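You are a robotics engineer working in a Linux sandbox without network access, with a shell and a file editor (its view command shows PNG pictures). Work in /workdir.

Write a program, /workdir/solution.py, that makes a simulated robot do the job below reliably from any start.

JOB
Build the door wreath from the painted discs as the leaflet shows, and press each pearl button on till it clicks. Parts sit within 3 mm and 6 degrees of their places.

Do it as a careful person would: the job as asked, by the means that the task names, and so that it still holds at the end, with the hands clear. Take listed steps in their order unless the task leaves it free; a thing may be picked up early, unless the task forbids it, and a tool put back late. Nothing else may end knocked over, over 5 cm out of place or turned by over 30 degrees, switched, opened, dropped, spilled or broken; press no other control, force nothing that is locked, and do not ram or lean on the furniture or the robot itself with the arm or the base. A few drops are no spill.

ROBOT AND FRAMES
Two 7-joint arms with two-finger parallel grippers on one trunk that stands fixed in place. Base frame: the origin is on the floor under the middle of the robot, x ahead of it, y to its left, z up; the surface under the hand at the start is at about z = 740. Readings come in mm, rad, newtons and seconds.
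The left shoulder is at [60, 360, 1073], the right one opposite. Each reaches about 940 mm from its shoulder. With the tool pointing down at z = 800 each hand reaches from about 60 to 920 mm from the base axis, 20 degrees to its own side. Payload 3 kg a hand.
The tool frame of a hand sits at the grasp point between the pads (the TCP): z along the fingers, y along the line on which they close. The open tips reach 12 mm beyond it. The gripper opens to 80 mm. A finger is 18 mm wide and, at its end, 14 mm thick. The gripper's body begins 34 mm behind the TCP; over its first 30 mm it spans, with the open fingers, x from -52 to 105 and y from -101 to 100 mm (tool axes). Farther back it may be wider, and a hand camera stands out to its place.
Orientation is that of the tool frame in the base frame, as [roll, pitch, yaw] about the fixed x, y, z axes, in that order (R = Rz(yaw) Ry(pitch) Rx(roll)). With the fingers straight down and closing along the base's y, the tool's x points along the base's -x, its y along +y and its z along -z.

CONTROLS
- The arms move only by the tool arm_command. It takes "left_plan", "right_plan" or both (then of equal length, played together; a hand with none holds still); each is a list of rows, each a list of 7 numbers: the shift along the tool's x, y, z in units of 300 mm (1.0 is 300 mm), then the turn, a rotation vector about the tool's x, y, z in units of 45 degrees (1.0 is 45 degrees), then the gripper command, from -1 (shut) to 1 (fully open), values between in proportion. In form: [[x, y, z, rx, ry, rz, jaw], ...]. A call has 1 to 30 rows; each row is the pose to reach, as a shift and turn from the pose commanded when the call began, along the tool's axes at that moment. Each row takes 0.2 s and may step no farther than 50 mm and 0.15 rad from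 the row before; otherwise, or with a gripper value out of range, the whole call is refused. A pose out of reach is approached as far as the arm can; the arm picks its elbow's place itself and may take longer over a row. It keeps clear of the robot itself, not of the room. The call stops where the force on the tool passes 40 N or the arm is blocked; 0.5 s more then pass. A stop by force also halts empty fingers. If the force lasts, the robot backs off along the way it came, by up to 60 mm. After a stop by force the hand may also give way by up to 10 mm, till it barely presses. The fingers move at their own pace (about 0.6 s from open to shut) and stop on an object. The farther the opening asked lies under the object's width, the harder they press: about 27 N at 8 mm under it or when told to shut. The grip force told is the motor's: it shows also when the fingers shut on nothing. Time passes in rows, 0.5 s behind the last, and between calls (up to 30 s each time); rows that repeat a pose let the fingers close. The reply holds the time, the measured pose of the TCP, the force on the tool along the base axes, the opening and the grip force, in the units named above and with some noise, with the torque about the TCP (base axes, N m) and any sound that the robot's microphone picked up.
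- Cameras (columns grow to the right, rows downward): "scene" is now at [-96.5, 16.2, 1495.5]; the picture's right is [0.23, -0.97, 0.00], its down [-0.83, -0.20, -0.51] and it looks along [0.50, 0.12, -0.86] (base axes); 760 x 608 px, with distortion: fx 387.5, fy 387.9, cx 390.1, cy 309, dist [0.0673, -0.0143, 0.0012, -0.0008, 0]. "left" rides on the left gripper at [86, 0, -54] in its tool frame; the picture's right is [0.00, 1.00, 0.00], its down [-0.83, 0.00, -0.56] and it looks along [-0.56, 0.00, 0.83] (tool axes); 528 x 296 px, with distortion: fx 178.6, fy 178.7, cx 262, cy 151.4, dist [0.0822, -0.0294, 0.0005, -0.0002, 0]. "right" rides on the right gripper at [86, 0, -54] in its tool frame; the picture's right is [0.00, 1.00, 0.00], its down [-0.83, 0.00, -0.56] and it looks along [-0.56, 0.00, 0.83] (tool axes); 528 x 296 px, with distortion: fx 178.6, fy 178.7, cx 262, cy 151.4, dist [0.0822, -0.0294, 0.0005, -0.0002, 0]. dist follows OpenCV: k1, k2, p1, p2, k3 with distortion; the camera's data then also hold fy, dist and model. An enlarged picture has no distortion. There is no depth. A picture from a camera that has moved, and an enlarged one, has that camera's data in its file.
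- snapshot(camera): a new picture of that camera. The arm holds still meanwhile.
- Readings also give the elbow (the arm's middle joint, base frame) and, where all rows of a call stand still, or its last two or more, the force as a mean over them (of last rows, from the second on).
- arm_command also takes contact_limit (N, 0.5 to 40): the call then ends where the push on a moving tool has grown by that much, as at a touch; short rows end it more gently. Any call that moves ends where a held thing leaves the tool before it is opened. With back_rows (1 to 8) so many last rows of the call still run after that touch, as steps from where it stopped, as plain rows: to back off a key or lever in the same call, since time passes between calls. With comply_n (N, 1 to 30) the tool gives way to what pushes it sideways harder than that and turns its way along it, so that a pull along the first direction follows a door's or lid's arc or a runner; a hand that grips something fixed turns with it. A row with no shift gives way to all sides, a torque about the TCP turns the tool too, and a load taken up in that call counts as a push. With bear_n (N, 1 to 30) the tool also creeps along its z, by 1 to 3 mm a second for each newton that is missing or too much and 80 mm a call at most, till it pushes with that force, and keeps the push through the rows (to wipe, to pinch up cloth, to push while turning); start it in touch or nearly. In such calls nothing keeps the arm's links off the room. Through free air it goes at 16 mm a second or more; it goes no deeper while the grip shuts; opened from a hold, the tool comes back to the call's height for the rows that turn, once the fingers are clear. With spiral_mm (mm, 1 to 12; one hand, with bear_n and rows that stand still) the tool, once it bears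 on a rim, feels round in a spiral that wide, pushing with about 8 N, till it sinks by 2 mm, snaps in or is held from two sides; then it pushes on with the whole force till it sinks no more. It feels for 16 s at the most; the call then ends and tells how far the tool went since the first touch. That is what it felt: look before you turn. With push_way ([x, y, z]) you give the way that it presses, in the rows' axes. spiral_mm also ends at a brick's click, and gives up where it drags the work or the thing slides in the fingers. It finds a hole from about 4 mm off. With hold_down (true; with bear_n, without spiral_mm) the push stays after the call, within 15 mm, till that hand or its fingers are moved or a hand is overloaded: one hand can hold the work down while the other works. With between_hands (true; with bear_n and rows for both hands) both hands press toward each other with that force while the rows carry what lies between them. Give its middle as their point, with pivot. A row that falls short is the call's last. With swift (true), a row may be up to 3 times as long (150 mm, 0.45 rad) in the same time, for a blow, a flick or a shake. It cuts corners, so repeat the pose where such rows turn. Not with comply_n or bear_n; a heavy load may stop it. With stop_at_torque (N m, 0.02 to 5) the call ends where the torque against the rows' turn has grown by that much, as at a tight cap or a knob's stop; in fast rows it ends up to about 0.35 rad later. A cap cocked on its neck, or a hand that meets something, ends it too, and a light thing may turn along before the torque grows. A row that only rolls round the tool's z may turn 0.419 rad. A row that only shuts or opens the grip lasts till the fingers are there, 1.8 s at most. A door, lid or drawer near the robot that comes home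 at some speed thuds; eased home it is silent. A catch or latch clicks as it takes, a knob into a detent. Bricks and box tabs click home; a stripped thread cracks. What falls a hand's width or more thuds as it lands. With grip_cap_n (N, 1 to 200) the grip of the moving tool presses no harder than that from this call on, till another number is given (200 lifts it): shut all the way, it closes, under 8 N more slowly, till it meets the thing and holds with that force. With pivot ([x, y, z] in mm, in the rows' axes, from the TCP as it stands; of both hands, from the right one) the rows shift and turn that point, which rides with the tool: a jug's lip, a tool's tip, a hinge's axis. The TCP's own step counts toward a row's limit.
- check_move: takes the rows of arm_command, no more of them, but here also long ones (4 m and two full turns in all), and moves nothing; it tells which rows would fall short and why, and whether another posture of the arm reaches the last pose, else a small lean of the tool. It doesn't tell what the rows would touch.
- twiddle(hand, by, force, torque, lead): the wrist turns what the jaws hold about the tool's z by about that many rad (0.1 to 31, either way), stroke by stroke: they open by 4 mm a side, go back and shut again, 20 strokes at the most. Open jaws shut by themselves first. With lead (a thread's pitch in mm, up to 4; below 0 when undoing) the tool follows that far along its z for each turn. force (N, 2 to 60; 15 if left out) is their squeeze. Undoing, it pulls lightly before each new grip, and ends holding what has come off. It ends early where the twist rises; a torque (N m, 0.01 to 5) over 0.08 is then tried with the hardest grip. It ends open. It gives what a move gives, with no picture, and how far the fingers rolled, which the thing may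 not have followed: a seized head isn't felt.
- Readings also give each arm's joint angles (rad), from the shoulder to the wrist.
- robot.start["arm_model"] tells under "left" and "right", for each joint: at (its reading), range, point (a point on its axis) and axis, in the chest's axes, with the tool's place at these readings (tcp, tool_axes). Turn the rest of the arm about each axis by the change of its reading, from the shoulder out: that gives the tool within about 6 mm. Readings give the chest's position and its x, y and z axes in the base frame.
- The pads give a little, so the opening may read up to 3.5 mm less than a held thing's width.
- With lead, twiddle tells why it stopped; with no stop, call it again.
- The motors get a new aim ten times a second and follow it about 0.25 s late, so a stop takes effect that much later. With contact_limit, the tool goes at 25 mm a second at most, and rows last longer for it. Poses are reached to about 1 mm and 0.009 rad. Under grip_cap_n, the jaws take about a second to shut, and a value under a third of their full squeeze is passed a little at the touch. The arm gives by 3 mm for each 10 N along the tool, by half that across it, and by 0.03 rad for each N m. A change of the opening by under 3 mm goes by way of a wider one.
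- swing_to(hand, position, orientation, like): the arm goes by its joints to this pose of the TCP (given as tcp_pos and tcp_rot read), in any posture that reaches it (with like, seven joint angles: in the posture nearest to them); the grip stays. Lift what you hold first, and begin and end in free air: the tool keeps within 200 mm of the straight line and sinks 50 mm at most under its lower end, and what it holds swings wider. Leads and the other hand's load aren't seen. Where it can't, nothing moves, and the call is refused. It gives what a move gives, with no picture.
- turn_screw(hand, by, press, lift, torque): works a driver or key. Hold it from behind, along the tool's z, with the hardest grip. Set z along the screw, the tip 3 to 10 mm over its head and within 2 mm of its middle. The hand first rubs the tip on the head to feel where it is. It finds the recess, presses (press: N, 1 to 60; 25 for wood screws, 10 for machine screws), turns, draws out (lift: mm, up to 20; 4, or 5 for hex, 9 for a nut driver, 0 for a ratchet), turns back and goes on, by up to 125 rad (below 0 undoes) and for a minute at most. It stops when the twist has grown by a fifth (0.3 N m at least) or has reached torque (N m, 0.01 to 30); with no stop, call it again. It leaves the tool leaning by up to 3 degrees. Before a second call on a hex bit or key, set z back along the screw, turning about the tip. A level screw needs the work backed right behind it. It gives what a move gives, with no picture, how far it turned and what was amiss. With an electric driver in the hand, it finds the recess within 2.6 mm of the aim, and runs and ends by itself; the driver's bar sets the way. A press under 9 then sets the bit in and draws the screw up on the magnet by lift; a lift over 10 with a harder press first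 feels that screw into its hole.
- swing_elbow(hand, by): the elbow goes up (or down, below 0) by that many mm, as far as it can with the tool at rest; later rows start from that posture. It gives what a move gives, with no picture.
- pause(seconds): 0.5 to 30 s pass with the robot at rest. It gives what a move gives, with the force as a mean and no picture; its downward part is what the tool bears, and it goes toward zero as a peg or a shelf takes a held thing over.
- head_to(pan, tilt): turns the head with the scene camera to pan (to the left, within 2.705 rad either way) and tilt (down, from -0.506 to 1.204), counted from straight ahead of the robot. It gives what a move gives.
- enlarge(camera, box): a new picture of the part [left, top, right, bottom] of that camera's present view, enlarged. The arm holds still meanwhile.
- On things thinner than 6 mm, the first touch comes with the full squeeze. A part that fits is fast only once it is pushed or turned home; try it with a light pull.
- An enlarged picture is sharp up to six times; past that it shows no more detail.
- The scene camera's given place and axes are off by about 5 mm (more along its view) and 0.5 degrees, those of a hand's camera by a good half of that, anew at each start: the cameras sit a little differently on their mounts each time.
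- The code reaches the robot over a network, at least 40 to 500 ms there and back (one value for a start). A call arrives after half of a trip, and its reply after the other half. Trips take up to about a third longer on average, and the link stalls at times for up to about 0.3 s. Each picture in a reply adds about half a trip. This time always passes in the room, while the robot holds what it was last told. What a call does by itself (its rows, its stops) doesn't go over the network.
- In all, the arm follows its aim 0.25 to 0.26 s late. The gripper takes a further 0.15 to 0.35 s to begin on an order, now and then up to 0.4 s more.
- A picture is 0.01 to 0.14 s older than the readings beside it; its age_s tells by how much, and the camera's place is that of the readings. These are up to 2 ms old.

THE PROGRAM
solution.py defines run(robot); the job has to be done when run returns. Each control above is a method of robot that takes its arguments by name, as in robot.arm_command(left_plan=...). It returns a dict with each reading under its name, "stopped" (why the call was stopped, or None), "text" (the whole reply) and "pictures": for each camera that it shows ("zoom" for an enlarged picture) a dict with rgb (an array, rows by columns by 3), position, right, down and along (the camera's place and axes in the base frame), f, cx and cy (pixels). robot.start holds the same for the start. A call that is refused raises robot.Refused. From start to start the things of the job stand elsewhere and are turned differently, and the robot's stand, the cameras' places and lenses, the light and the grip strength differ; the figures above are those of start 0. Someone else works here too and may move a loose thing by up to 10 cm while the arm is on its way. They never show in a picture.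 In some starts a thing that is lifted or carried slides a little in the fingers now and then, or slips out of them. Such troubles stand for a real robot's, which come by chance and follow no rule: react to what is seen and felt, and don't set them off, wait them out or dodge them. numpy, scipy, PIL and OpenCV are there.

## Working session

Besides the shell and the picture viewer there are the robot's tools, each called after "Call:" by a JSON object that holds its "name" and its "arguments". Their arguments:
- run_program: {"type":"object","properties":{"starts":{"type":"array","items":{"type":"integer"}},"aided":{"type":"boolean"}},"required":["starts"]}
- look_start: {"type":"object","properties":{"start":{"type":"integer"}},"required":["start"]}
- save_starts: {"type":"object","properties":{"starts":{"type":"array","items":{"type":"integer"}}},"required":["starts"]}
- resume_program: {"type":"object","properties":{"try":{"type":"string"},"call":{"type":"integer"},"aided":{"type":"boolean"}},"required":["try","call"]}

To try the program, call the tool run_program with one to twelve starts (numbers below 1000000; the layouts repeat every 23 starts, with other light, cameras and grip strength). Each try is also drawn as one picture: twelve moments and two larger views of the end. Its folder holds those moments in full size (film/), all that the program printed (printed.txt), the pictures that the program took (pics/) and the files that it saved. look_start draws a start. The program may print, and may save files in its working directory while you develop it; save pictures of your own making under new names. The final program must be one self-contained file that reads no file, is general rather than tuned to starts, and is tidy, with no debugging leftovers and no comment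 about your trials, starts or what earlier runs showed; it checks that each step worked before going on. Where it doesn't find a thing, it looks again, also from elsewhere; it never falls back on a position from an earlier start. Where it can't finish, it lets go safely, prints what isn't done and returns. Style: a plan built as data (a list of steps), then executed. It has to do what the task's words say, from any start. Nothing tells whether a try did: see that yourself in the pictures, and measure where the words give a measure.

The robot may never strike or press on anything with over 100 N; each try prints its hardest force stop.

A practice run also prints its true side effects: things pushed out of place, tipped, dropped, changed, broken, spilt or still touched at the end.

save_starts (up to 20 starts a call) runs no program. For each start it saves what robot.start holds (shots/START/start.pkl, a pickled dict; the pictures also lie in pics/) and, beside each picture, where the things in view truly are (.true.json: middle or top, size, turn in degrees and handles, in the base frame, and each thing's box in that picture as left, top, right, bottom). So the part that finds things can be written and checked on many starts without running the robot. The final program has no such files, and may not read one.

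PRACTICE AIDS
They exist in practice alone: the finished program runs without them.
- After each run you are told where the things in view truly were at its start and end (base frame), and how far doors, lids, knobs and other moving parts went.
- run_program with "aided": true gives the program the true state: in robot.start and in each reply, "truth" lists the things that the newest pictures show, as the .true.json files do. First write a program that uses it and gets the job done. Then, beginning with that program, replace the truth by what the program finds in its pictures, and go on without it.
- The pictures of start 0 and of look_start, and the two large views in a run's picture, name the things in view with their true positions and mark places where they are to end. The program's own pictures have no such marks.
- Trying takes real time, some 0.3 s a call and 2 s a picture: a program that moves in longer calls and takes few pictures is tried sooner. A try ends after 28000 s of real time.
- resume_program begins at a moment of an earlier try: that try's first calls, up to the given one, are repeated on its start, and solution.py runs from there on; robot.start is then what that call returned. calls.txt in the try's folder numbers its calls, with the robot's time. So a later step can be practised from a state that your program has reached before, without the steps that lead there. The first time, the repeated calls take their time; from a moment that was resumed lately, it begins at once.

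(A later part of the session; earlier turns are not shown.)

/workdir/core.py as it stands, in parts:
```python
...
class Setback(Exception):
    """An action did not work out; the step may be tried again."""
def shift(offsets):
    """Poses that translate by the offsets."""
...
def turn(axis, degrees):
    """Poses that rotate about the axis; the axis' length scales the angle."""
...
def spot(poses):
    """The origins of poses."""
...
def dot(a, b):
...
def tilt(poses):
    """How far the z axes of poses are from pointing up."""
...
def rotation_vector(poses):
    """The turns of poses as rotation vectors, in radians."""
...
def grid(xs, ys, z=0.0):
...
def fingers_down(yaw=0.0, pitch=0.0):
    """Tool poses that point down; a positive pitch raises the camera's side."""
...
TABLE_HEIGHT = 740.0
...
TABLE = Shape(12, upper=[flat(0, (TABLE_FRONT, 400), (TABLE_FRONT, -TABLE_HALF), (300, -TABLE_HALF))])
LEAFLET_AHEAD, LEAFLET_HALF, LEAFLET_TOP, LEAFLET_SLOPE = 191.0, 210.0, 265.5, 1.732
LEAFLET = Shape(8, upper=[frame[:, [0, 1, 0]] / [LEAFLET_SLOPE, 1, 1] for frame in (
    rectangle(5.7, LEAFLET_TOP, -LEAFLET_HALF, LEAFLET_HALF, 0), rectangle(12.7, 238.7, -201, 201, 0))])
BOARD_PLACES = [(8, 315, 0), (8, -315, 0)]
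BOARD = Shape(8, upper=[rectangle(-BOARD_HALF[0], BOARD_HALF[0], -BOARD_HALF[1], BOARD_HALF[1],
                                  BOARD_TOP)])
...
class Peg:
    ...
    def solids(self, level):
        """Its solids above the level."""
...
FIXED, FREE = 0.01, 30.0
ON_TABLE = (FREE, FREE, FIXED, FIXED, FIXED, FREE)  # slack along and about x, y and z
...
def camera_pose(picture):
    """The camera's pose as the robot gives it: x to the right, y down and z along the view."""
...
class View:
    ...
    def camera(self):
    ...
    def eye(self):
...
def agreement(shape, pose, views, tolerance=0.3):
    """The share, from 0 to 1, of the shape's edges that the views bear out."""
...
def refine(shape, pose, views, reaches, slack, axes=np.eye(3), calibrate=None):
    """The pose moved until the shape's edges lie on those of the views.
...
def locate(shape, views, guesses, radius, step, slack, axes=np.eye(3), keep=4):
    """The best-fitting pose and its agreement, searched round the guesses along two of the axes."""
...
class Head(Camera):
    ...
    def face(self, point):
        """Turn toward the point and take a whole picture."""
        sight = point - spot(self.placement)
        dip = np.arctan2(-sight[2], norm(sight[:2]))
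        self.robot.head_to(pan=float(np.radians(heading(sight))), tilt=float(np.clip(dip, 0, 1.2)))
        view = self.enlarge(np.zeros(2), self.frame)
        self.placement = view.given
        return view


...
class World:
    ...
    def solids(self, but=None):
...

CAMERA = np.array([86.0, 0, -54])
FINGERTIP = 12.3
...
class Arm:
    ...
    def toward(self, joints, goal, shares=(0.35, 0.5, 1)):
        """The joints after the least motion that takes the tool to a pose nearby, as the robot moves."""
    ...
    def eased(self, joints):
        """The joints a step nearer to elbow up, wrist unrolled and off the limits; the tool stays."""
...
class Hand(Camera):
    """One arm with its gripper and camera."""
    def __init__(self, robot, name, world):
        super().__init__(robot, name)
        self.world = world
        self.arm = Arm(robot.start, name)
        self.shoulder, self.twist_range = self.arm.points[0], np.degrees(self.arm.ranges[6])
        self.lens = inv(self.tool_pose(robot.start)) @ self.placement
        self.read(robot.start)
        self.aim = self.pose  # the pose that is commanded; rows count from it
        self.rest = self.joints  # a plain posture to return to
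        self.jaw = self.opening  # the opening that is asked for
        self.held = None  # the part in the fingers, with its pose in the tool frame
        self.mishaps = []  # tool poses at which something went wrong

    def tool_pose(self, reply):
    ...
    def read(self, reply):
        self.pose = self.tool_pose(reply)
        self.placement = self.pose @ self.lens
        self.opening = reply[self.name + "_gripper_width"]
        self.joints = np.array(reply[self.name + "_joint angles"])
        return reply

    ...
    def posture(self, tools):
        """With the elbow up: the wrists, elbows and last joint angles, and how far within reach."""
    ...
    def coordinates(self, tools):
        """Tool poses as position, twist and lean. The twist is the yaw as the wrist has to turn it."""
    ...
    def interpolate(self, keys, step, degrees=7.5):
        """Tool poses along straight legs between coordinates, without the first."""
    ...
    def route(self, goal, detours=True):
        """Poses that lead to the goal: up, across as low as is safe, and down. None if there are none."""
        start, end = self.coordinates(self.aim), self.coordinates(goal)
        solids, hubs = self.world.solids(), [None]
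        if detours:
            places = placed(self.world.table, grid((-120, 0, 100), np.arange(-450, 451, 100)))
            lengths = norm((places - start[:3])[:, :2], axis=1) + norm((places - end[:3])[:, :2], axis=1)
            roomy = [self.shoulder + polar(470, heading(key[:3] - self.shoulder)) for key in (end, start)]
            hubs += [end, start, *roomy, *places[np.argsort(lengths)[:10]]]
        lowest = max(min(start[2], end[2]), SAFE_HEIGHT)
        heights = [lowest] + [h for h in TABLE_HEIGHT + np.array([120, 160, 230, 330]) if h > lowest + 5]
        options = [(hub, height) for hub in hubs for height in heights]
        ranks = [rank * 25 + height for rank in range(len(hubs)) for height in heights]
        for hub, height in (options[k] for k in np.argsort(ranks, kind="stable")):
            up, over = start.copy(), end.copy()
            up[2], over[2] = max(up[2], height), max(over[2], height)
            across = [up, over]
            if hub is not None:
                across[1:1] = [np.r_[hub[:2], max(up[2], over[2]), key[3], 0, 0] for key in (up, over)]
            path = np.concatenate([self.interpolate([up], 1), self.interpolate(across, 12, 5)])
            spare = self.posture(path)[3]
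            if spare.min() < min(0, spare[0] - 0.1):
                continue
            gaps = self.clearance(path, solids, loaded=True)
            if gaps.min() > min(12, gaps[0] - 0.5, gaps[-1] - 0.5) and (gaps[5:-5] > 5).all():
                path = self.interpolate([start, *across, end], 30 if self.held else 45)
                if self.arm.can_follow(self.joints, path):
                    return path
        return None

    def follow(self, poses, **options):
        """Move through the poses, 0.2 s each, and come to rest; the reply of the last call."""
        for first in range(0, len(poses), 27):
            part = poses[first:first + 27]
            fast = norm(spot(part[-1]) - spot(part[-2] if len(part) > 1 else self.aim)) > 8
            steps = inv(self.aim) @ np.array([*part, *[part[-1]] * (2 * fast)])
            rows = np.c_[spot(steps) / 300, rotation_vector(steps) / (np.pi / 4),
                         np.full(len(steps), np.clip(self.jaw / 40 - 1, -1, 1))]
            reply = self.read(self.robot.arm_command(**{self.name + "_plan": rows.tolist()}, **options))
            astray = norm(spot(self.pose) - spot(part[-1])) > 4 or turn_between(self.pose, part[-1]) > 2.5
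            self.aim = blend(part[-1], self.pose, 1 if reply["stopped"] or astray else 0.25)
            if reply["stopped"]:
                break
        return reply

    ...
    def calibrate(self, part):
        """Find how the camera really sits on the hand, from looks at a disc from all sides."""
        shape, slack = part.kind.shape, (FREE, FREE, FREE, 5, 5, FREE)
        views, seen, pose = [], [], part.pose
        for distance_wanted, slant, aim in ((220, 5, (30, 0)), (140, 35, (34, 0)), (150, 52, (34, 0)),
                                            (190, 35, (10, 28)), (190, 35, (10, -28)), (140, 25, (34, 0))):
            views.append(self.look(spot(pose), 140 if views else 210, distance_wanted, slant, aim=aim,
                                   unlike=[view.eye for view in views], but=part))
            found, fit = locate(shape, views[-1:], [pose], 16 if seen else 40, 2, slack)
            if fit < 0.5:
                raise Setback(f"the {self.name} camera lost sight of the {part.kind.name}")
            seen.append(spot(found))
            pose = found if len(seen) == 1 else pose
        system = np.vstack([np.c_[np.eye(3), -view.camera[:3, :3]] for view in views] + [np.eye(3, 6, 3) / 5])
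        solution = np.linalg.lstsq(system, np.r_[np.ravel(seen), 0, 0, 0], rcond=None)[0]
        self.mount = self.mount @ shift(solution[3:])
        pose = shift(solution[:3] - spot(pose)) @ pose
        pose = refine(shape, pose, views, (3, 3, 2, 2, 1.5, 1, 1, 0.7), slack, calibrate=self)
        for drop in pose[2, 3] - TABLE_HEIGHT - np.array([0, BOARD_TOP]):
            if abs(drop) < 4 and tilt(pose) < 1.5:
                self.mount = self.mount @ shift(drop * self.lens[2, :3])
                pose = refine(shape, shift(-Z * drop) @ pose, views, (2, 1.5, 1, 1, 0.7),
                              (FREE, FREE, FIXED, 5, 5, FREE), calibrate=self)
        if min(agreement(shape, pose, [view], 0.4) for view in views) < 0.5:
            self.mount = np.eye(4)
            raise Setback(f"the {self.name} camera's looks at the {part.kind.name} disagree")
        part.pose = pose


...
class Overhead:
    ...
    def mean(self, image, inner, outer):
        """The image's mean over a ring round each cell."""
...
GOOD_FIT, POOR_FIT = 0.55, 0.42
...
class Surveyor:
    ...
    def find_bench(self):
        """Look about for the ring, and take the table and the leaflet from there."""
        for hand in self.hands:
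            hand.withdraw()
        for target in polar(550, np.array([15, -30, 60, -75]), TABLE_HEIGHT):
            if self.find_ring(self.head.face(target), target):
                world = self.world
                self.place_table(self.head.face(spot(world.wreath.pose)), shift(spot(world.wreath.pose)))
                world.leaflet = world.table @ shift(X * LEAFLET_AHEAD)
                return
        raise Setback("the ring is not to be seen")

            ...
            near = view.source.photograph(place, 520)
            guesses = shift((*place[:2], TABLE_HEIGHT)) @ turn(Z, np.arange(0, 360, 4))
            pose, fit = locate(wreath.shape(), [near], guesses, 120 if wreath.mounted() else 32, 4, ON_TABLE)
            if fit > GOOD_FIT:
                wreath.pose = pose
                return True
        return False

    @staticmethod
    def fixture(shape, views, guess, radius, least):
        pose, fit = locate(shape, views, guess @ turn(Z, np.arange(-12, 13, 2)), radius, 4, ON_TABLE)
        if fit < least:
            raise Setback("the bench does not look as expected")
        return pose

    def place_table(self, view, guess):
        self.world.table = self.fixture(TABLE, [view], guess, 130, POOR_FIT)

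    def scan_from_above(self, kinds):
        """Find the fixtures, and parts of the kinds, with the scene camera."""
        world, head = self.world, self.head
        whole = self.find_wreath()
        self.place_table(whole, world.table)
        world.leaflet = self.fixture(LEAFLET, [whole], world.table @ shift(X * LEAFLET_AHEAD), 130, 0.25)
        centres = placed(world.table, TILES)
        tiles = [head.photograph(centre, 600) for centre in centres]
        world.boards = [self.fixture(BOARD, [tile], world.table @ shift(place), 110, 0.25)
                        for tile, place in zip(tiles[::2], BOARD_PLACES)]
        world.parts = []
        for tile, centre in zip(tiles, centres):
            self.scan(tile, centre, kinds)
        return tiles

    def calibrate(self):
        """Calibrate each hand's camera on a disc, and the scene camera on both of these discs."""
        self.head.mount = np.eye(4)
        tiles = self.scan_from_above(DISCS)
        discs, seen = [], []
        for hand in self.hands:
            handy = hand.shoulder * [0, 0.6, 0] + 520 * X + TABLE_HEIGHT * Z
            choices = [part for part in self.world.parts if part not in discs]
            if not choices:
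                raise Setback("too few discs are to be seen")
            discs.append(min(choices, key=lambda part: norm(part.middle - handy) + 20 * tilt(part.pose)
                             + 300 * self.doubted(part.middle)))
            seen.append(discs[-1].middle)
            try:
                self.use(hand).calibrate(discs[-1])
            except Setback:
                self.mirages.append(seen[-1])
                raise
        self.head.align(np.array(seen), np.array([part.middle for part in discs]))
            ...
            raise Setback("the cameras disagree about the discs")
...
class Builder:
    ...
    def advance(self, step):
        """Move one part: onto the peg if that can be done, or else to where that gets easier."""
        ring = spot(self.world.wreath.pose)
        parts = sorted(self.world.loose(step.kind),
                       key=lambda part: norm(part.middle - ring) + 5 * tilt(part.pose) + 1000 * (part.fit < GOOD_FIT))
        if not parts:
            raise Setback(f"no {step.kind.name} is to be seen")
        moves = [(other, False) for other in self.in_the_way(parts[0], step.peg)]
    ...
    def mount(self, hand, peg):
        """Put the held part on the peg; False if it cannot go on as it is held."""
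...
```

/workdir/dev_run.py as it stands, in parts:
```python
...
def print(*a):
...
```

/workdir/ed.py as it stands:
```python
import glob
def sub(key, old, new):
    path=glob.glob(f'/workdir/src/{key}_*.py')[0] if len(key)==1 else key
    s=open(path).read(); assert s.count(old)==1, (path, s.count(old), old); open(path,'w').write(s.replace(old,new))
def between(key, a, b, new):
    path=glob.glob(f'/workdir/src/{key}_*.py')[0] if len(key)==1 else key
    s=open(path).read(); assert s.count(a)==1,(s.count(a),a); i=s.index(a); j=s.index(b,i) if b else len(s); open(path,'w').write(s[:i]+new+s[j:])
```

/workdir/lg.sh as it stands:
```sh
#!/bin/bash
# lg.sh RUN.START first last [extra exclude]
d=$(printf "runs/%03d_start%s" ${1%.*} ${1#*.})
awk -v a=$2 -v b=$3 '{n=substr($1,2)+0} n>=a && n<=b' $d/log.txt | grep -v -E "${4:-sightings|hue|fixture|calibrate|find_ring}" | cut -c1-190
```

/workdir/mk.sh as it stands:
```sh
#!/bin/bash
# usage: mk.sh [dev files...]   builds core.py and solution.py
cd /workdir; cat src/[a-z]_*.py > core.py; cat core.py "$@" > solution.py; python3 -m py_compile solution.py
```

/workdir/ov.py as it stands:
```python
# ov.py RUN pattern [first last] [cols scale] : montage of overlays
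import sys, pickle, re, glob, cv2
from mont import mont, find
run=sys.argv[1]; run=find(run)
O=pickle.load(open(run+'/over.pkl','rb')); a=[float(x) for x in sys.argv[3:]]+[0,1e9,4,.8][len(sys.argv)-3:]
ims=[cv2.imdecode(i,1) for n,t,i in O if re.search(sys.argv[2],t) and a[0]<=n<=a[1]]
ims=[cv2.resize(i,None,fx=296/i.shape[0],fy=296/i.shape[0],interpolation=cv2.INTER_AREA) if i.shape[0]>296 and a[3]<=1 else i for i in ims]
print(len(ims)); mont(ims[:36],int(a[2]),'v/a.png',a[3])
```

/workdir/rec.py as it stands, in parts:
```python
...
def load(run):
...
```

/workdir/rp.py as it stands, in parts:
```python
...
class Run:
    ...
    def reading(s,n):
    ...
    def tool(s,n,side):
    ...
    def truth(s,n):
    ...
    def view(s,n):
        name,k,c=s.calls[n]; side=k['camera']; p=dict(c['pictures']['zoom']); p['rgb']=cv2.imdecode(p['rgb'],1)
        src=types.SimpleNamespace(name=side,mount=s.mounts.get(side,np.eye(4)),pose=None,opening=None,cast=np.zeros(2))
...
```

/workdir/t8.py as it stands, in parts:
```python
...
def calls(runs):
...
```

```bash
cd /workdir; cat /tmp/c.py; ./lg.sh 12.5 0 70 'sightings|hue|fixture' | head -30; python3 /tmp/c.py 2>&1 | tail -30
```

```text
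import sys; sys.path.insert(0,'/workdir')
from rp import *
def replay(key, ns, side):
    r=Run(key); true=r.mounts[side].copy(); r.mounts[side]=np.eye(4)
    views=[r.view(n) for n in ns]; src=views[0].source
    for v in views: v.source=src
    F=[f for f in r.fits if f[0]=='calibrate' and f[2][0] in ns]; seen=[spot(f[4]) for f in F]; pose=F[0][4]; shape=RED.shape; slack=(FREE,FREE,FREE,5,5,FREE)
    system = np.vstack([np.c_[np.eye(3), -view.camera[:3, :3]] for view in views] + [np.eye(3, 6, 3) / 5])
    solution = np.linalg.lstsq(system, np.r_[np.ravel(seen), 0, 0, 0], rcond=None)[0]; print(solution, spot(true))
    src.mount=shift(solution[3:]); pose = shift(solution[:3] - spot(pose)) @ pose
    pose = refine(shape, pose, views, (3, 3, 2, 2, 1.5, 1, 1, 0.7), slack, calibrate=src)
    print(spot(pose),tilt(pose),spot(src.mount),np.degrees(rotation_vector(src.mount)),[round(agreement(shape,pose,[v],.4),2) for v in views])
r=Run('12.5'); print([(f[2]) for f in r.fits if f[0]=='calibrate'])
replay('12.5',[22,24,26,28,32,34],'left')
for s in range(8):
    r=Run(f'12.{s}'); ns=[f[2][0] for f in r.fits if f[0]=='calibrate'][-12:]
    replay(f'12.{s}',ns[:6],'left'); replay(f'12.{s}',ns[6:],'right')
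[0 0s] survey 
[5 6s]    find_ring  [545.4 243.5 740. ] yaw 0.0 fit 0.79
[11 11s]    find_ring  [546.3 242.9 740. ] yaw 0.0 fit 0.78
[22 19s]    calibrate blue disc [545.3  -3.6 738.9] yaw -8.4 fit 0.92
[24 22s]    calibrate blue disc [551.9  -5.2 741.7] yaw -8.2 fit 0.89
[26 26s]    calibrate blue disc [544.7 -12.2 742.9] yaw -6.9 fit 0.91
[28 28s]    calibrate blue disc [542.2 -11.4 742.7] yaw -8.9 fit 0.90
[32 33s]    calibrate blue disc [543.1 -11.4 742.8] yaw -9.4 fit 0.90
[34 37s]    calibrate blue disc [539.2   0.  743.3] yaw -7.1 fit 0.90
[34 37s] >>> picture 2, short spacer at 150 degrees from the hanger: the left camera's looks at the blue disc disagree
[34 37s] survey 
[38 46s]    find_ring  [546.3 242.9 740. ] yaw -0.0 fit 0.78
[49 52s]    calibrate pink disc [558.9 489.3 739.1] yaw -7.2 fit 0.86
[51 55s]    calibrate pink disc [554.4 484.  741.7] yaw -8.1 fit 0.88
[53 59s]    calibrate pink disc [549. 489. 743.] yaw -6.4 fit 0.89
[55 61s]    calibrate pink disc [550.3 489.6 741.4] yaw -6.4 fit 0.87
[57 64s]    calibrate pink disc [555.9 482.9 742.9] yaw -8.5 fit 0.89
[59 70s]    calibrate pink disc [559.1 496.4 741.7] yaw -7.1 fit 0.88
[59 70s]    calibrate left [-1.  -0.2 -9.9] [-0.3 -0.   0. ] TRUE pink flower disc err [0.7 0.2 0.2] tilt 0 (0.7 cpu)
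[62 76s]    calibrate yellow disc [ 433.1 -129.7  750.5] yaw 5.0 fit 0.87
[66 81s]    calibrate yellow disc [ 433.4 -127.   749.5] yaw 5.1 fit 0.84
[ 558.6  -189.17  748.71    1.4    -1.66   -2.51] [ 1.52 -1.1  -2.74]
[ 558.55 -189.15  748.63] 0.019861215502270803 [ 1.32 -1.6  -2.34] [ 0.07  0.04 -0.02] [np.float64(0.89), np.float64(0.88), np.float64(0.89), np.float64(0.83), np.float64(0.85), np.float64(0.87)]
[555.35 390.71 748.2    0.4   -0.11  -2.38] [ 0.09  0.21 -3.22]
[555.44 390.96 749.38] 0.07778863072788766 [ 0.04  0.3  -3.38] [-0.01  0.18 -0.33] [np.float64(0.89), np.float64(0.87), np.float64(0.82), np.float64(0.86), np.float64(0.88), np.float64(0.54)]
[ 555.21 -119.92  748.63    2.02    0.13    1.95] [2.65 0.7  1.55]
[ 555.43 -119.91  748.62] 0.21035364480737892 [ 2.37 -0.    1.98] [-0.08 -0.05 -0.08] [np.float64(0.9), np.float64(0.85), np.float64(0.88), np.float64(0.88), np.float64(0.9), np.float64(0.87)]
[506.05 430.6  748.91  -0.09  -1.36  -1.38] [-0.55 -1.32 -1.55]
[506.08 430.53 749.19] 0.09286301260356869 [-0.53 -1.32 -1.54] [-0.04  0.15 -0.09] [np.float64(0.88), np.float64(0.86), np.float64(0.87), np.float64(0.86), np.float64(0.89), np.float64(0.88)]
[ 607.94 -191.01  748.68    0.25   -3.05   -0.22] [-0.03 -2.24 -0.48]
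[ 607.97 -191.31  749.12] 0.0735566424239027 [ 0.   -2.37 -0.42] [0.12 0.02 0.01] [np.float64(0.83), np.float64(0.83), np.float64(0.84), np.float64(0.74), np.float64(0.88), np.float64(0.84)]
[605.71 339.6  748.24  -1.36   2.04  -0.92] [-0.83  1.28 -1.96]
[605.81 339.66 748.07] 0.12320382027768342 [-1.33  0.22 -1.01] [-0.59 -0.02 -0.11] [np.float64(0.89), np.float64(0.85), np.float64(0.88), np.float64(0.8), np.float64(0.88), np.float64(0.87)]
[ 605.04 -138.34  748.53    1.31   -1.48    0.97] [ 1.04 -0.55  0.54]
[ 605.03 -138.37  748.81] 0.09738443909775843 [ 1.17 -0.96  0.83] [ 0.14  0.06 -0.11] [np.float64(0.88), np.float64(0.86), np.float64(0.82), np.float64(0.85), np.float64(0.89), np.float64(0.87)]
[555.8   40.66 749.07  -0.21   2.43  -5.15] [ 0.76  1.85 -5.26]
[555.97  40.56 748.47] 0.1794045930648119 [ 0.48  1.2  -4.82] [-0.34 -0.21 -0.43] [np.float64(0.88), np.float64(0.85), np.float64(0.83), np.float64(0.83), np.float64(0.85), np.float64(0.86)]
[452.54 -90.17 749.24  -1.3   -0.33   3.85] [-1.23 -1.37  3.82]
[452.17 -90.31 748.66] 0.07648606783019714 [-1.17 -1.97  4.22] [-0.43 -0.08 -0.37] [np.float64(0.88), np.float64(0.84), np.float64(0.78), np.float64(0.78), np.float64(0.85), np.float64(0.78)]
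[556.56 490.29 747.27  -1.05  -0.64  -8.49] [-1.03 -0.2  -9.88]
[556.66 490.17 748.11] 0.021649235749593675 [-1.14 -1.3  -9.11] [-0.35  0.03  0.04] [np.float64(0.83), np.float64(0.85), np.float64(0.87), np.float64(0.72), np.float64(0.8), np.float64(0.85)]
[ 434.92 -129.5   748.98    0.22    1.64    2.14] [-0.53  2.25  2.16]
[ 435.11 -129.65  749.19] 0.14429729054723955 [-0.53  2.25  2.17] [0.13 0.25 0.23] [np.float64(0.84), np.float64(0.78), np.float64(0.78), np.float64(0.78), np.float64(0.83), np.float64(0.8)]
[505.3  390.48 748.79   0.16  -0.16  -4.97] [ 0.29  0.8  -5.07]
[505.33 390.49 749.1 ] 0.12502885928561955 [ 0.26  0.71 -5.  ] [ 0.23 -0.01 -0.08] [np.float64(0.83), np.float64(0.83), np.float64(0.84), np.float64(0.84), np.float64(0.81), np.float64(0.84)]
[ 609.52 -239.93  747.74   -0.14   -1.76   -0.42] [ 0.36 -1.31 -1.34]
[ 609.73 -239.96  748.89] 0.0655851815978337 [ 0.18 -1.54 -1.14] [-0.16 -0.17  0.69] [np.float64(0.83), np.float64(0.85), np.float64(0.84), np.float64(0.81), np.float64(0.81), np.float64(0.85)]
[455.84 -10.3  748.66   0.95   0.07   1.72] [0.82 0.35 1.27]
[455.75 -10.4  748.59] 0.14481268719470752 [ 0.83 -0.34  1.73] [-0.12  0.04 -0.17] [np.float64(0.92), np.float64(0.85), np.float64(0.82), np.float64(0.85), np.float64(0.89), np.float64(0.81)]
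[ 313.62 -197.23  749.74    0.29    0.65    3.42] [-0.73  0.1   4.05]
[ 313.39 -197.41  749.58] 0.07433272517432313 [-0.67  0.46  3.72] [-0.02  0.3  -0.13] [np.float64(0.83), np.float64(0.79), np.float64(0.79), np.float64(0.72), np.float64(0.68), np.float64(0.81)]
```

```bash
cd /workdir; cat > /tmp/c2.py <<'E'
import sys; sys.path.insert(0,'/workdir')
from rp import *
def replay(key, ns, side, mount=None):
    r=Run(key)
    views=[r.view(n) for n in ns]
    F=[f for f in r.fits if f[0]=='calibrate' and f[2][0] in ns]; shape=RED.shape; slack=(FREE,FREE,FIXED,FIXED,FIXED,FREE)
    t=[t for t in r.truth(ns[0]) if 'disc' in t['name']]; t=min(t,key=lambda t:norm(np.array(t['centre'])-spot(F[0][4])))
    pose=shift((*t['centre'][:2],749.2))
    for n,v in zip(ns,views):
        p,fit=locate(shape,[v],[pose],6,1,slack)
        c=r.calls[n-1]; P=np.array(c[1].get(side+'_plan',[[0]*7]*4))
        print(n,c[0],len(P),spot(p)-spot(pose),round(fit,2),'age',r.calls[n][2]['pictures']['zoom']['age_s'],'last step',(P[-3]-P[-4])[:6]*[300,300,300,45,45,45],'dt',round(c[2]['clock']-r.reading(n-2)['clock'],1),'rot pic-read',np.degrees(rotation_vector(inv(r.tool(n,side)@inv(r.tool(0,side))@camera_pose(r.start['pictures'][side]))@v.given)), c[2][side+'_joint angles'])
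replay('12.5',[22,24,26,28,32,34],'left')
r=Run('12.1'); ns=[f[2][0] for f in r.fits if f[0]=='calibrate'][-12:]; replay('12.1',ns[:6],'left')
r=Run('12.7'); ns=[f[2][0] for f in r.fits if f[0]=='calibrate'][-12:]; replay('12.7',ns[6:],'right')
E
python3 /tmp/c2.py
```

```text
22 arm_command 15 [ 0.98  0.5  -0.  ] 0.9 age 0.016 last step [-14.89 -36.83  16.56  -0.43   2.66  -4.22] dt 8.0 rot pic-read [-0.06 -0.06  0.04] [0.349, 0.642, 0.138, 1.651, 0.379, 1.178, 0.796]
24 arm_command 10 [0.46 0.41 0.  ] 0.85 age 0.044 last step [ 4.08  2.86  7.95 -1.99 -4.17  4.83] dt 2.7 rot pic-read [0.   0.02 0.04] [0.672, 0.438, -0.014, 2.222, -0.19, 0.332, 0.576]
26 arm_command 17 [ 0.7   0.76 -0.  ] 0.85 age 0.02 last step [ 5.04 -0.01 28.81  0.    0.    0.  ] dt 4.2 rot pic-read [0.14 0.05 0.12] [-0.141, 0.712, 0.682, 2.084, -0.19, 0.424, -1.255]
28 arm_command 6 [ 0.31  0.68 -0.  ] 0.8 age 0.039 last step [-21.81  27.33  -1.96   1.69  -0.13   4.57] dt 2.0 rot pic-read [0.04 0.04 0.12] [-0.007, 0.867, 0.717, 1.611, -0.241, 0.827, -1.414]
32 swing_to 4 [ 0.77  0.86 -0.  ] 0.85 age 0.02 last step [0 0 0 0 0 0] dt 1.3 rot pic-read [0.07 0.04 0.14] [0.236, 0.293, 0.401, 2.335, 0.457, 0.548, -1.862]
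34 arm_command 18 [0.08 0.77 0.  ] 0.83 age 0.039 last step [ 3.55  0.04  9.81 -0.   -0.    0.  ] dt 4.4 rot pic-read [ 0.09 -0.04  0.08] [0.37, 0.876, 0.393, 1.405, -0.344, 1.278, -3.075]
22 arm_command 9 [-0.54  0.94 -0.  ] 0.89 age 0.039 last step [-27.17 -14.07  29.6    0.03   3.06  -4.93] dt 8.4 rot pic-read [-0.04 -0.06  0.01] [0.159, 0.368, -0.272, 2.065, 0.267, 1.063, 0.239]
24 arm_command 18 [-0.62  0.88  0.  ] 0.87 age 0.021 last step [-9.27 -0.   25.46 -0.    0.    0.  ] dt 4.6 rot pic-read [ 0.07 -0.1   0.01] [-0.016, 0.365, -0.026, 2.386, 0.028, 0.393, -1.377]
26 arm_command 13 [-0.59  0.67  0.  ] 0.85 age 0.034 last step [ 0.01  0.01 22.32  0.    0.    0.  ] dt 3.8 rot pic-read [-0.02 -0.06 -0.05] [-0.33, 0.473, 0.185, 2.122, 0.157, 0.843, -2.635]
28 arm_command 6 [-0.53  0.98 -0.  ] 0.86 age 0.045 last step [-22.96  27.36  -4.     1.73  -0.16   4.65] dt 2.2 rot pic-read [-0.03 -0.1  -0.08] [-0.225, 0.394, 0.284, 2.068, 0.094, 0.984, -2.628]
30 arm_command 14 [-0.52  1.05 -0.  ] 0.87 age 0.026 last step [ 7.25 -0.01 20.   -0.   -0.    0.  ] dt 3.8 rot pic-read [-0.   -0.09 -0.05] [0.297, 0.26, 0.01, 2.506, -0.808, 0.723, -0.555]
32 arm_command 13 [-1.25  1.04 -0.  ] 0.86 age 0.042 last step [-13.34  -0.01  23.12  -0.    -0.     0.  ] dt 3.6 rot pic-read [-0.06 -0.07 -0.02] [-0.333, 0.363, 0.251, 2.463, 0.208, 0.22, -1.091]
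36 arm_command 11 [ 0.36  1.43 -0.  ] 0.83 age 0.027 last step [ 5.2  32.4  23.01  0.01  2.22  0.09] dt 3.0 rot pic-read [ 0.02 -0.05  0.09] [0.304, -0.136, 0.159, 2.74, 0.229, 0.869, 0.279]
42 arm_command 8 [0.24 1.38 0.  ] 0.79 age 0.035 last step [14.61  0.22 40.15  0.    0.    0.  ] dt 2.3 rot pic-read [-0.11 -0.04 -0.04] [-0.775, -0.984, 1.796, 2.719, 1.079, 0.988, 1.82]Traceback (most recent call last):
  File "/tmp/c2.py", line 15, in <module>
    r=Run('12.7'); ns=[f[2][0] for f in r.fits if f[0]=='calibrate'][-12:]; replay('12.7',ns[6:],'right')
                                                                            ~~~~~~^^^^^^^^^^^^^^^^^^^^^^^
  File "/tmp/c2.py", line 12, in replay
    print(n,c[0],len(P),spot(p)-spot(pose),round(fit,2),'age',r.calls[n][2]['pictures']['zoom']['age_s'],'last step',(P[-3]-P[-4])[:6]*[300,300,300,45,45,45],'dt',round(c[2]['clock']-r.reading(n-2)['clock'],1),'rot pic-read',np.degrees(rotation_vector(inv(r.tool(n,side)@inv(r.tool(0,side))@camera_pose(r.start['pictures'][side]))@v.given)), c[2][side+'_joint angles'])
                                                                                                                            ~^^^^
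IndexError: index -4 is out of bounds for axis 0 with size 3
```

```bash
cd /workdir; cat > /tmp/c3.py <<'E'
import sys; sys.path.insert(0,'/workdir')
from rp import *
def replay(key, ns, side):
    r=Run(key); true=r.mounts[side].copy(); r.mounts[side]=np.eye(4)
    views=[r.view(n) for n in ns]; src=views[0].source
    for v in views: v.source=src
    F=[f for f in r.fits if f[0]=='calibrate' and f[2][0] in ns]; seen=[spot(f[4]) for f in F]; pose=F[0][4]; shape=RED.shape; slack=(FREE,FREE,FREE,5,5,FREE)
    print([round(float(tilt(f[4])),1) for f in F])
    system = np.vstack([np.c_[np.eye(3), -view.camera[:3, :3]] for view in views] + [np.eye(3, 6, 3) / 5])
    solution = np.linalg.lstsq(system, np.r_[np.ravel(seen), 0, 0, 0], rcond=None)[0]; print(solution, spot(true), np.degrees(rotation_vector(true)))
    src.mount=shift(solution[3:]); pose = shift(solution[:3] - spot(pose)) @ pose
    def show(): print('  ',spot(pose),round(float(tilt(pose)),2),spot(src.mount),np.degrees(rotation_vector(src.mount)),np.array([agreement(shape,pose,[v],.4) for v in views]))
    for k in range(3):
        pose = refine(shape, pose, views, (3, 3, 2, 2, 1.5, 1, 1, 0.7), slack, calibrate=src); show()
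    drop=pose[2,3]-749.2; src.mount=src.mount@shift(drop*np.array([0,-.56,.83]))
    for k in range(2):
        pose = refine(shape, shift(-Z * (pose[2,3]-749.2)) @ pose, views, (2, 1.5, 1, 1, 0.7),(FREE, FREE, FIXED, 5, 5, FREE), calibrate=src); show()
replay('12.5',[22,24,26,28,32,34],'left')
replay('12.1',[22,24,26,28,30,32],'left')
E
python3 /tmp/c3.py
```

```text
[0.0, 0.3, 0.4, 0.3, 0.4, 0.3]
[545.35  -4.63 747.91  -1.04  -0.21  -8.87] [-1.03 -0.2  -9.88] [-0.25 -0.01  0.02]
   [545.64  -4.62 748.33] 0.21 [-0.89 -0.75 -9.25] [-0.29 -0.04  0.1 ] [0.91 0.85 0.88 0.83 0.86 0.39]
   [545.65  -4.61 748.35] 0.21 [-0.85 -0.77 -9.26] [-0.3  -0.05  0.11] [0.91 0.85 0.88 0.83 0.86 0.4 ]
   [545.64  -4.61 748.36] 0.22 [-0.89 -0.73 -9.27] [-0.29 -0.04  0.1 ] [0.91 0.85 0.88 0.83 0.86 0.4 ]
   [545.81  -4.45 749.2 ] 0.23 [-0.66  0.1  -9.87] [-0.2  -0.08  0.08] [0.89 0.82 0.88 0.84 0.85 0.41]
   [545.81  -4.46 749.2 ] 0.23 [-0.65  0.11 -9.86] [-0.19 -0.08  0.07] [0.89 0.82 0.88 0.83 0.85 0.4 ]
[0.1, 0.0, 0.0, 0.1, 0.3, 0.1]
[555.35 390.71 748.2    0.4   -0.11  -2.38] [ 0.09  0.21 -3.22] [-0.01  0.16 -0.3 ]
   [555.44 390.96 749.38] 0.08 [ 0.04  0.3  -3.38] [-0.01  0.18 -0.33] [0.89 0.87 0.82 0.86 0.88 0.54]
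   [555.44 390.96 749.39] 0.08 [ 0.03  0.31 -3.39] [-0.01  0.18 -0.33] [0.89 0.87 0.82 0.86 0.88 0.54]
   [555.44 390.96 749.4 ] 0.08 [ 0.03  0.31 -3.4 ] [-0.01  0.18 -0.33] [0.89 0.87 0.82 0.86 0.88 0.53]
   [555.43 390.93 749.2 ] 0.09 [ 0.09  0.21 -3.22] [-0.01  0.16 -0.3 ] [0.89 0.88 0.82 0.86 0.87 0.56]
   [555.43 390.93 749.2 ] 0.09 [ 0.09  0.21 -3.22] [-0.01  0.16 -0.3 ] [0.89 0.88 0.82 0.86 0.87 0.56]
```

```bash
cd /workdir; cp -r src old/src_run12; python3 - <<'E'
from ed import *
sub('e','CAMERA = np.array([86.0, 0, -54])','CAMERA = np.array([86.2, 0, -54])')
sub('e','''        self.shoulder, self.twist_range = self.arm.points[0], np.degrees(self.arm.ranges[6])
        self.lens = inv(self.tool_pose(robot.start)) @ self.placement
''','''        self.shoulder = self.arm.points[0]
        self.twist_range = np.sort(np.degrees(self.arm.ranges[6]) * -(self.arm.axes[6] @ self.arm.tool[:3, 2]))
        self.lens = inv(self.tool_pose(robot.start)) @ self.placement  # the camera in the tool frame
        self.lens[:3, 3] = CAMERA
        self.biases = []  # of the camera's given place against the tool's readings
''')
sub('e','''        self.placement = view.given
        self.pose = view.tool''','''        self.biases.append(spot(view.given) - spot(self.placement))
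        self.placement = view.given = shift(-np.median(self.biases, axis=0)) @ view.given
        self.pose = view.tool''')
sub('e','''        solids, hubs = self.world.solids(), [None]
''','''        solids, hubs, least_spare = self.world.solids(), [None], min(0, self.posture(self.aim)[3] - 0.1)
''')
sub('e','''            spare = self.posture(path)[3]
            if spare.min() < min(0, spare[0] - 0.1):
''','''            if self.posture(path)[3].min() < least_spare:
''')
sub('e','[part[-1]] * (2 * fast)]','[part[-1]] * (3 * fast)]')
sub('e','if min(agreement(shape, pose, [view], 0.4) for view in views) < 0.5:','if np.median([agreement(shape, pose, [view], 0.4) for view in views]) < 0.6:')

between('g','''    @staticmethod
    def fixture(''','''    def scan_from_above''','''    @staticmethod
    def fixture(shape, view, usual, known=None):
        """The pose of a flat fixture near its usual place; if the view shows too little, the known one."""
        pose, fit = locate(shape, [view], usual @ turn(Z, np.arange(-12, 13, 2)), 130, 4, ON_TABLE)
        if known is not None and fit < POOR_FIT:
            return known
        if fit < 0.25:
            raise Setback("the bench does not look as expected")
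        return pose

''')
sub('g','''                world = self.world
                self.place_table(self.head.face(spot(world.wreath.pose)), shift(spot(world.wreath.pose)))
                world.leaflet = world.table @ shift(X * LEAFLET_AHEAD)
''','''                ring = spot(self.world.wreath.pose)
                self.world.table = self.fixture(TABLE, self.head.face(ring), shift(ring))
                self.world.leaflet = self.world.table @ shift(X * LEAFLET_AHEAD)
                self.world.boards = list(self.world.table @ shift(BOARD_PLACES))
''')
sub('g','''        self.place_table(whole, world.table)
        world.leaflet = self.fixture(LEAFLET, [whole], world.table @ shift(X * LEAFLET_AHEAD), 130, 0.25)
''','''        world.table = self.fixture(TABLE, whole, world.table, world.table)
        world.leaflet = self.fixture(LEAFLET, whole, world.table @ shift(X * LEAFLET_AHEAD), world.leaflet)
''')
sub('g','''        world.boards = [self.fixture(BOARD, [tile], world.table @ shift(place), 110, 0.25)
                        for tile, place in zip(tiles[::2], BOARD_PLACES)]
''','''        world.boards = [self.fixture(BOARD, tile, world.table @ shift(place), board)
                        for tile, place, board in zip(tiles[::2], BOARD_PLACES, world.boards)]
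''')
sub('g','''            handy = hand.shoulder * [0, 0.6, 0] + 520 * X + TABLE_HEIGHT * Z
''','''            handy = np.array([520, 0.75 * hand.shoulder[1] + 0.6 * self.world.table[1, 3], TABLE_HEIGHT])
''')
E
grep -h "fixture" runs/012_start*/log.txt | awk '{print $NF}' | sort -n | uniq -c | head -30; grep -h "fixture" runs/012_start*/log.txt | grep -E "fit 0\.[2-4]" | head -40; python3 ov.py 12.4 fixture 160 165 3 1
```

```text
      1 0.20
      4 0.21
      3 0.50
      1 0.53
      3 0.54
      3 0.55
     10 0.56
      5 0.57
      2 0.58
      1 0.59
      4 0.60
      2 0.61
     12 0.62
      5 0.63
      1 0.64
     10 0.65
      5 0.66
      5 0.67
      3 0.68
      4 0.69
      2 0.70
      7 0.71
      5 0.72
      5 0.73
      2 0.74
      5 0.75
      4 0.76
      9 0.77
      3 0.78
      2 0.79
[165 258s]    fixture  [571.7 491.1 740. ] yaw -0.1 fit 0.21
[170 258s]    fixture  [571.8 491.3 740.1] yaw -0.1 fit 0.21
[175 258s]    fixture  [571.7 491.2 740.1] yaw -0.1 fit 0.21
[180 258s]    fixture  [571.7 492.2 740.1] yaw -0.1 fit 0.20
[185 258s]    fixture  [571.8 491.5 740.1] yaw -0.2 fit 0.21
3
```

View /workdir/runs/012_start4/film.png

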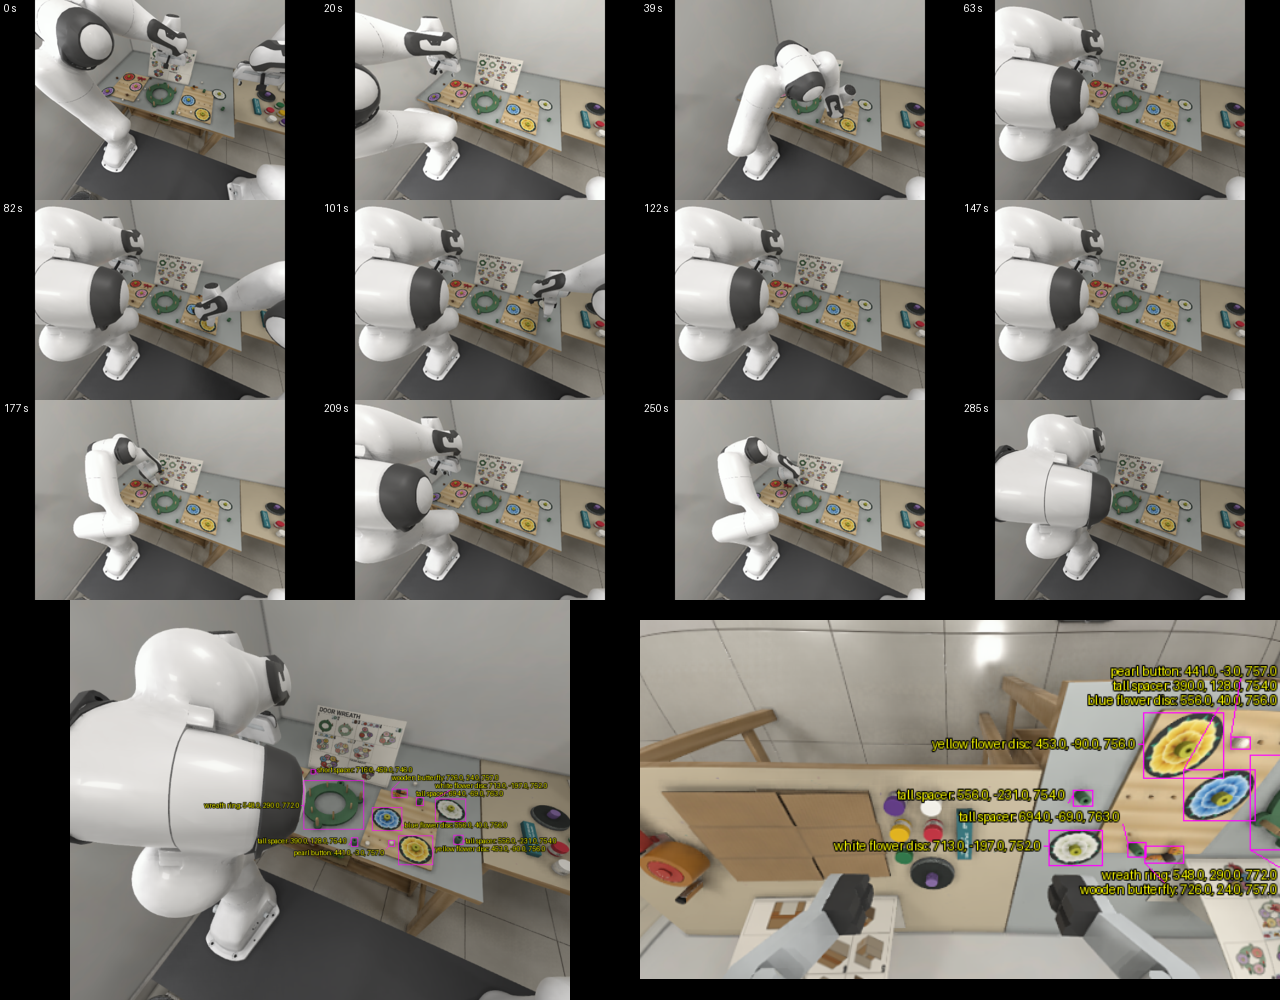

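```bash
cd /workdir; ./mk.sh; cat > /tmp/r.py <<'E'
import sys; sys.path.insert(0,'/workdir')
from rp import *
import types
S=pickle.load(open('shots/4/start.pkl','rb')); rob=types.SimpleNamespace(start=S)
for k in range(12):
    T=pickle.load(open(f'shots/{k}/start.pkl','rb')); print(k, T['pictures']['scene']['position'], end=' | ')
print()
def seg(p,a,b):
    t=np.clip(dot(p-a,b-a)/dot(b-a,b-a),0,1); return norm(p-a-t[...,None]*(b-a),axis=-1)
eye=np.array([-96,16,1495.])
for side,sg in (('left',1),):
  h=Hand(rob,side,None)
  for rest in [(330,130,20),(380,0,20),(460,0,20),(460,65,20),(440,130,20),(440,200,20),(400,260,20),(500,130,20),(520,0,20),(440,130,120),(440,130,-60),(460,0,120)]:
    T=shift(h.shoulder+np.array(rest)*[1,sg,1])@fingers_down(); j=h.joints
    for p in h.interpolate([h.coordinates(h.pose),h.coordinates(T)],20): j=h.arm.eased(h.arm.toward(j,p))
    for _ in range(8): j=h.arm.eased(j)
    wrist,elbow,_,spare=h.posture(T); out=[]
    for ty in (-100,0,100,200,290):
        P=grid(np.arange(360,780,20),np.arange(-560,561,20)+ty,750); L=P[:,None]+(eye-P)[:,None]*np.linspace(.2,.95,40)[:,None]
        d=np.minimum.reduce([seg(L,h.shoulder-Z*150,h.shoulder)-85,seg(L,h.shoulder,elbow)-75,seg(L,elbow,wrist)-65,seg(L,wrist,spot(T)+Z*200)-55,seg(L,spot(T)+Z*200,spot(T)+Z*60)-55,seg(L,spot(T)+Z*60-Y*80,spot(T)+Z*60+Y*80)-30])
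        out.append(round(float((d.min(1)<0).mean()),3))
    print(rest,elbow.round(),round(float(spare),2),j,out)
E
python3 /tmp/r.py; grep -h -m3 "fixture" runs/012_start*/log.txt | awk 'NR%3==1'
```

```text
0 [ -96.5   16.2 1495.5] | 1 [ -86.4   10.1 1505.9] | 2 [ -92.    19.6 1501.4] | 3 [ -83.4    6.7 1509.8] | 4 [ -90.5   25.8 1505.5] | 5 [ -89.2   19.8 1504.7] | 6 [ -91.    11.7 1500.5] | 7 [ -95.7   24.  1498.6] | 8 [ -91.7   18.7 1501.4] | 9 [ -94.    25.8 1501.3] | 10 [ -92.4   12.8 1499.1] | 11 [ -86.2   18.8 1508.4] | 
(330, 130, 20) [ -50.  317. 1378.] 1.84 [-0.38 -0.63 -0.    2.61  0.    1.16 -0.38] [0.0, 0.0, 0.0, 0.001, 0.007]
(380, 0, 20) [ -31.  360. 1387.] 2.16 [-0.   -0.54 -0.    2.54  0.    1.14 -0.  ] [0.0, 0.0, 0.0, 0.002, 0.008]
(460, 0, 20) [  52.  360. 1400.] 2.36 [-0.   -0.28 -0.    2.32  0.    1.1  -0.  ] [0.0, 0.0, 0.001, 0.013, 0.035]
(460, 65, 20) [  57.  360. 1400.] 2.36 [-0.14 -0.27 -0.    2.3   0.    1.1  -0.14] [0.0, 0.0, 0.001, 0.013, 0.038]
(440, 130, 20) [  51.  357. 1400.] 2.36 [-0.29 -0.28  0.    2.32 -0.    1.1  -0.29] [0.0, 0.0, 0.001, 0.013, 0.036]
(440, 200, 20) [  74.  366. 1399.] 2.36 [-0.43 -0.21  0.    2.25 -0.    1.1  -0.43] [0.0, 0.0, 0.001, 0.015, 0.043]
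(400, 260, 20) [  68.  365. 1400.] 2.36 [-0.58 -0.23  0.    2.27 -0.    1.1  -0.58] [0.0, 0.0, 0.001, 0.015, 0.04]
(500, 130, 20) [ 106.  372. 1396.] 2.37 [-0.25 -0.11  0.    2.14 -0.    1.11 -0.25] [0.0, 0.0, 0.003, 0.021, 0.054]
(520, 0, 20) [ 111.  360. 1396.] 2.37 [-0.   -0.1   0.    2.13 -0.    1.11 -0.  ] [0.0, 0.0, 0.003, 0.023, 0.063]
(440, 130, 120) [  39.  354. 1399.] 2.57 [-0.29 -0.32 -0.    2.1   0.    1.36 -0.29] [0.0, 0.0, 0.001, 0.011, 0.032]
(440, 130, -60) [  80.  366. 1399.] 2.06 [-0.29 -0.19  0.    2.45 -0.    0.89 -0.29] [0.0, 0.0, 0.002, 0.018, 0.044]
(460, 0, 120) [  39.  360. 1399.] 2.57 [-0.   -0.32 -0.    2.1   0.    1.36 -0.  ] [0.0, 0.0, 0.0, 0.01, 0.03]
[7 8s]    fixture  [459.2 196.9 740. ] yaw 0.2 fit 0.80
[7 9s]    fixture  [550.4 126.9 740. ] yaw -0.2 fit 0.87
[7 8s]    fixture  [500.4 180.2 740. ] yaw 0.1 fit 0.87
[7 7s]    fixture  [589.3  81.7 740. ] yaw 0.5 fit 0.80
[7 10s]    fixture  [556.2 276.9 740. ] yaw -0.0 fit 0.87
[7 7s]    fixture  [545.2 228.9 740. ] yaw 0.3 fit 0.90
[7 8s]    fixture  [504.8 137.4 740. ] yaw 0.3 fit 0.85
[7 9s]    fixture  [454.7 236.  740. ] yaw -0.2 fit 0.78
```

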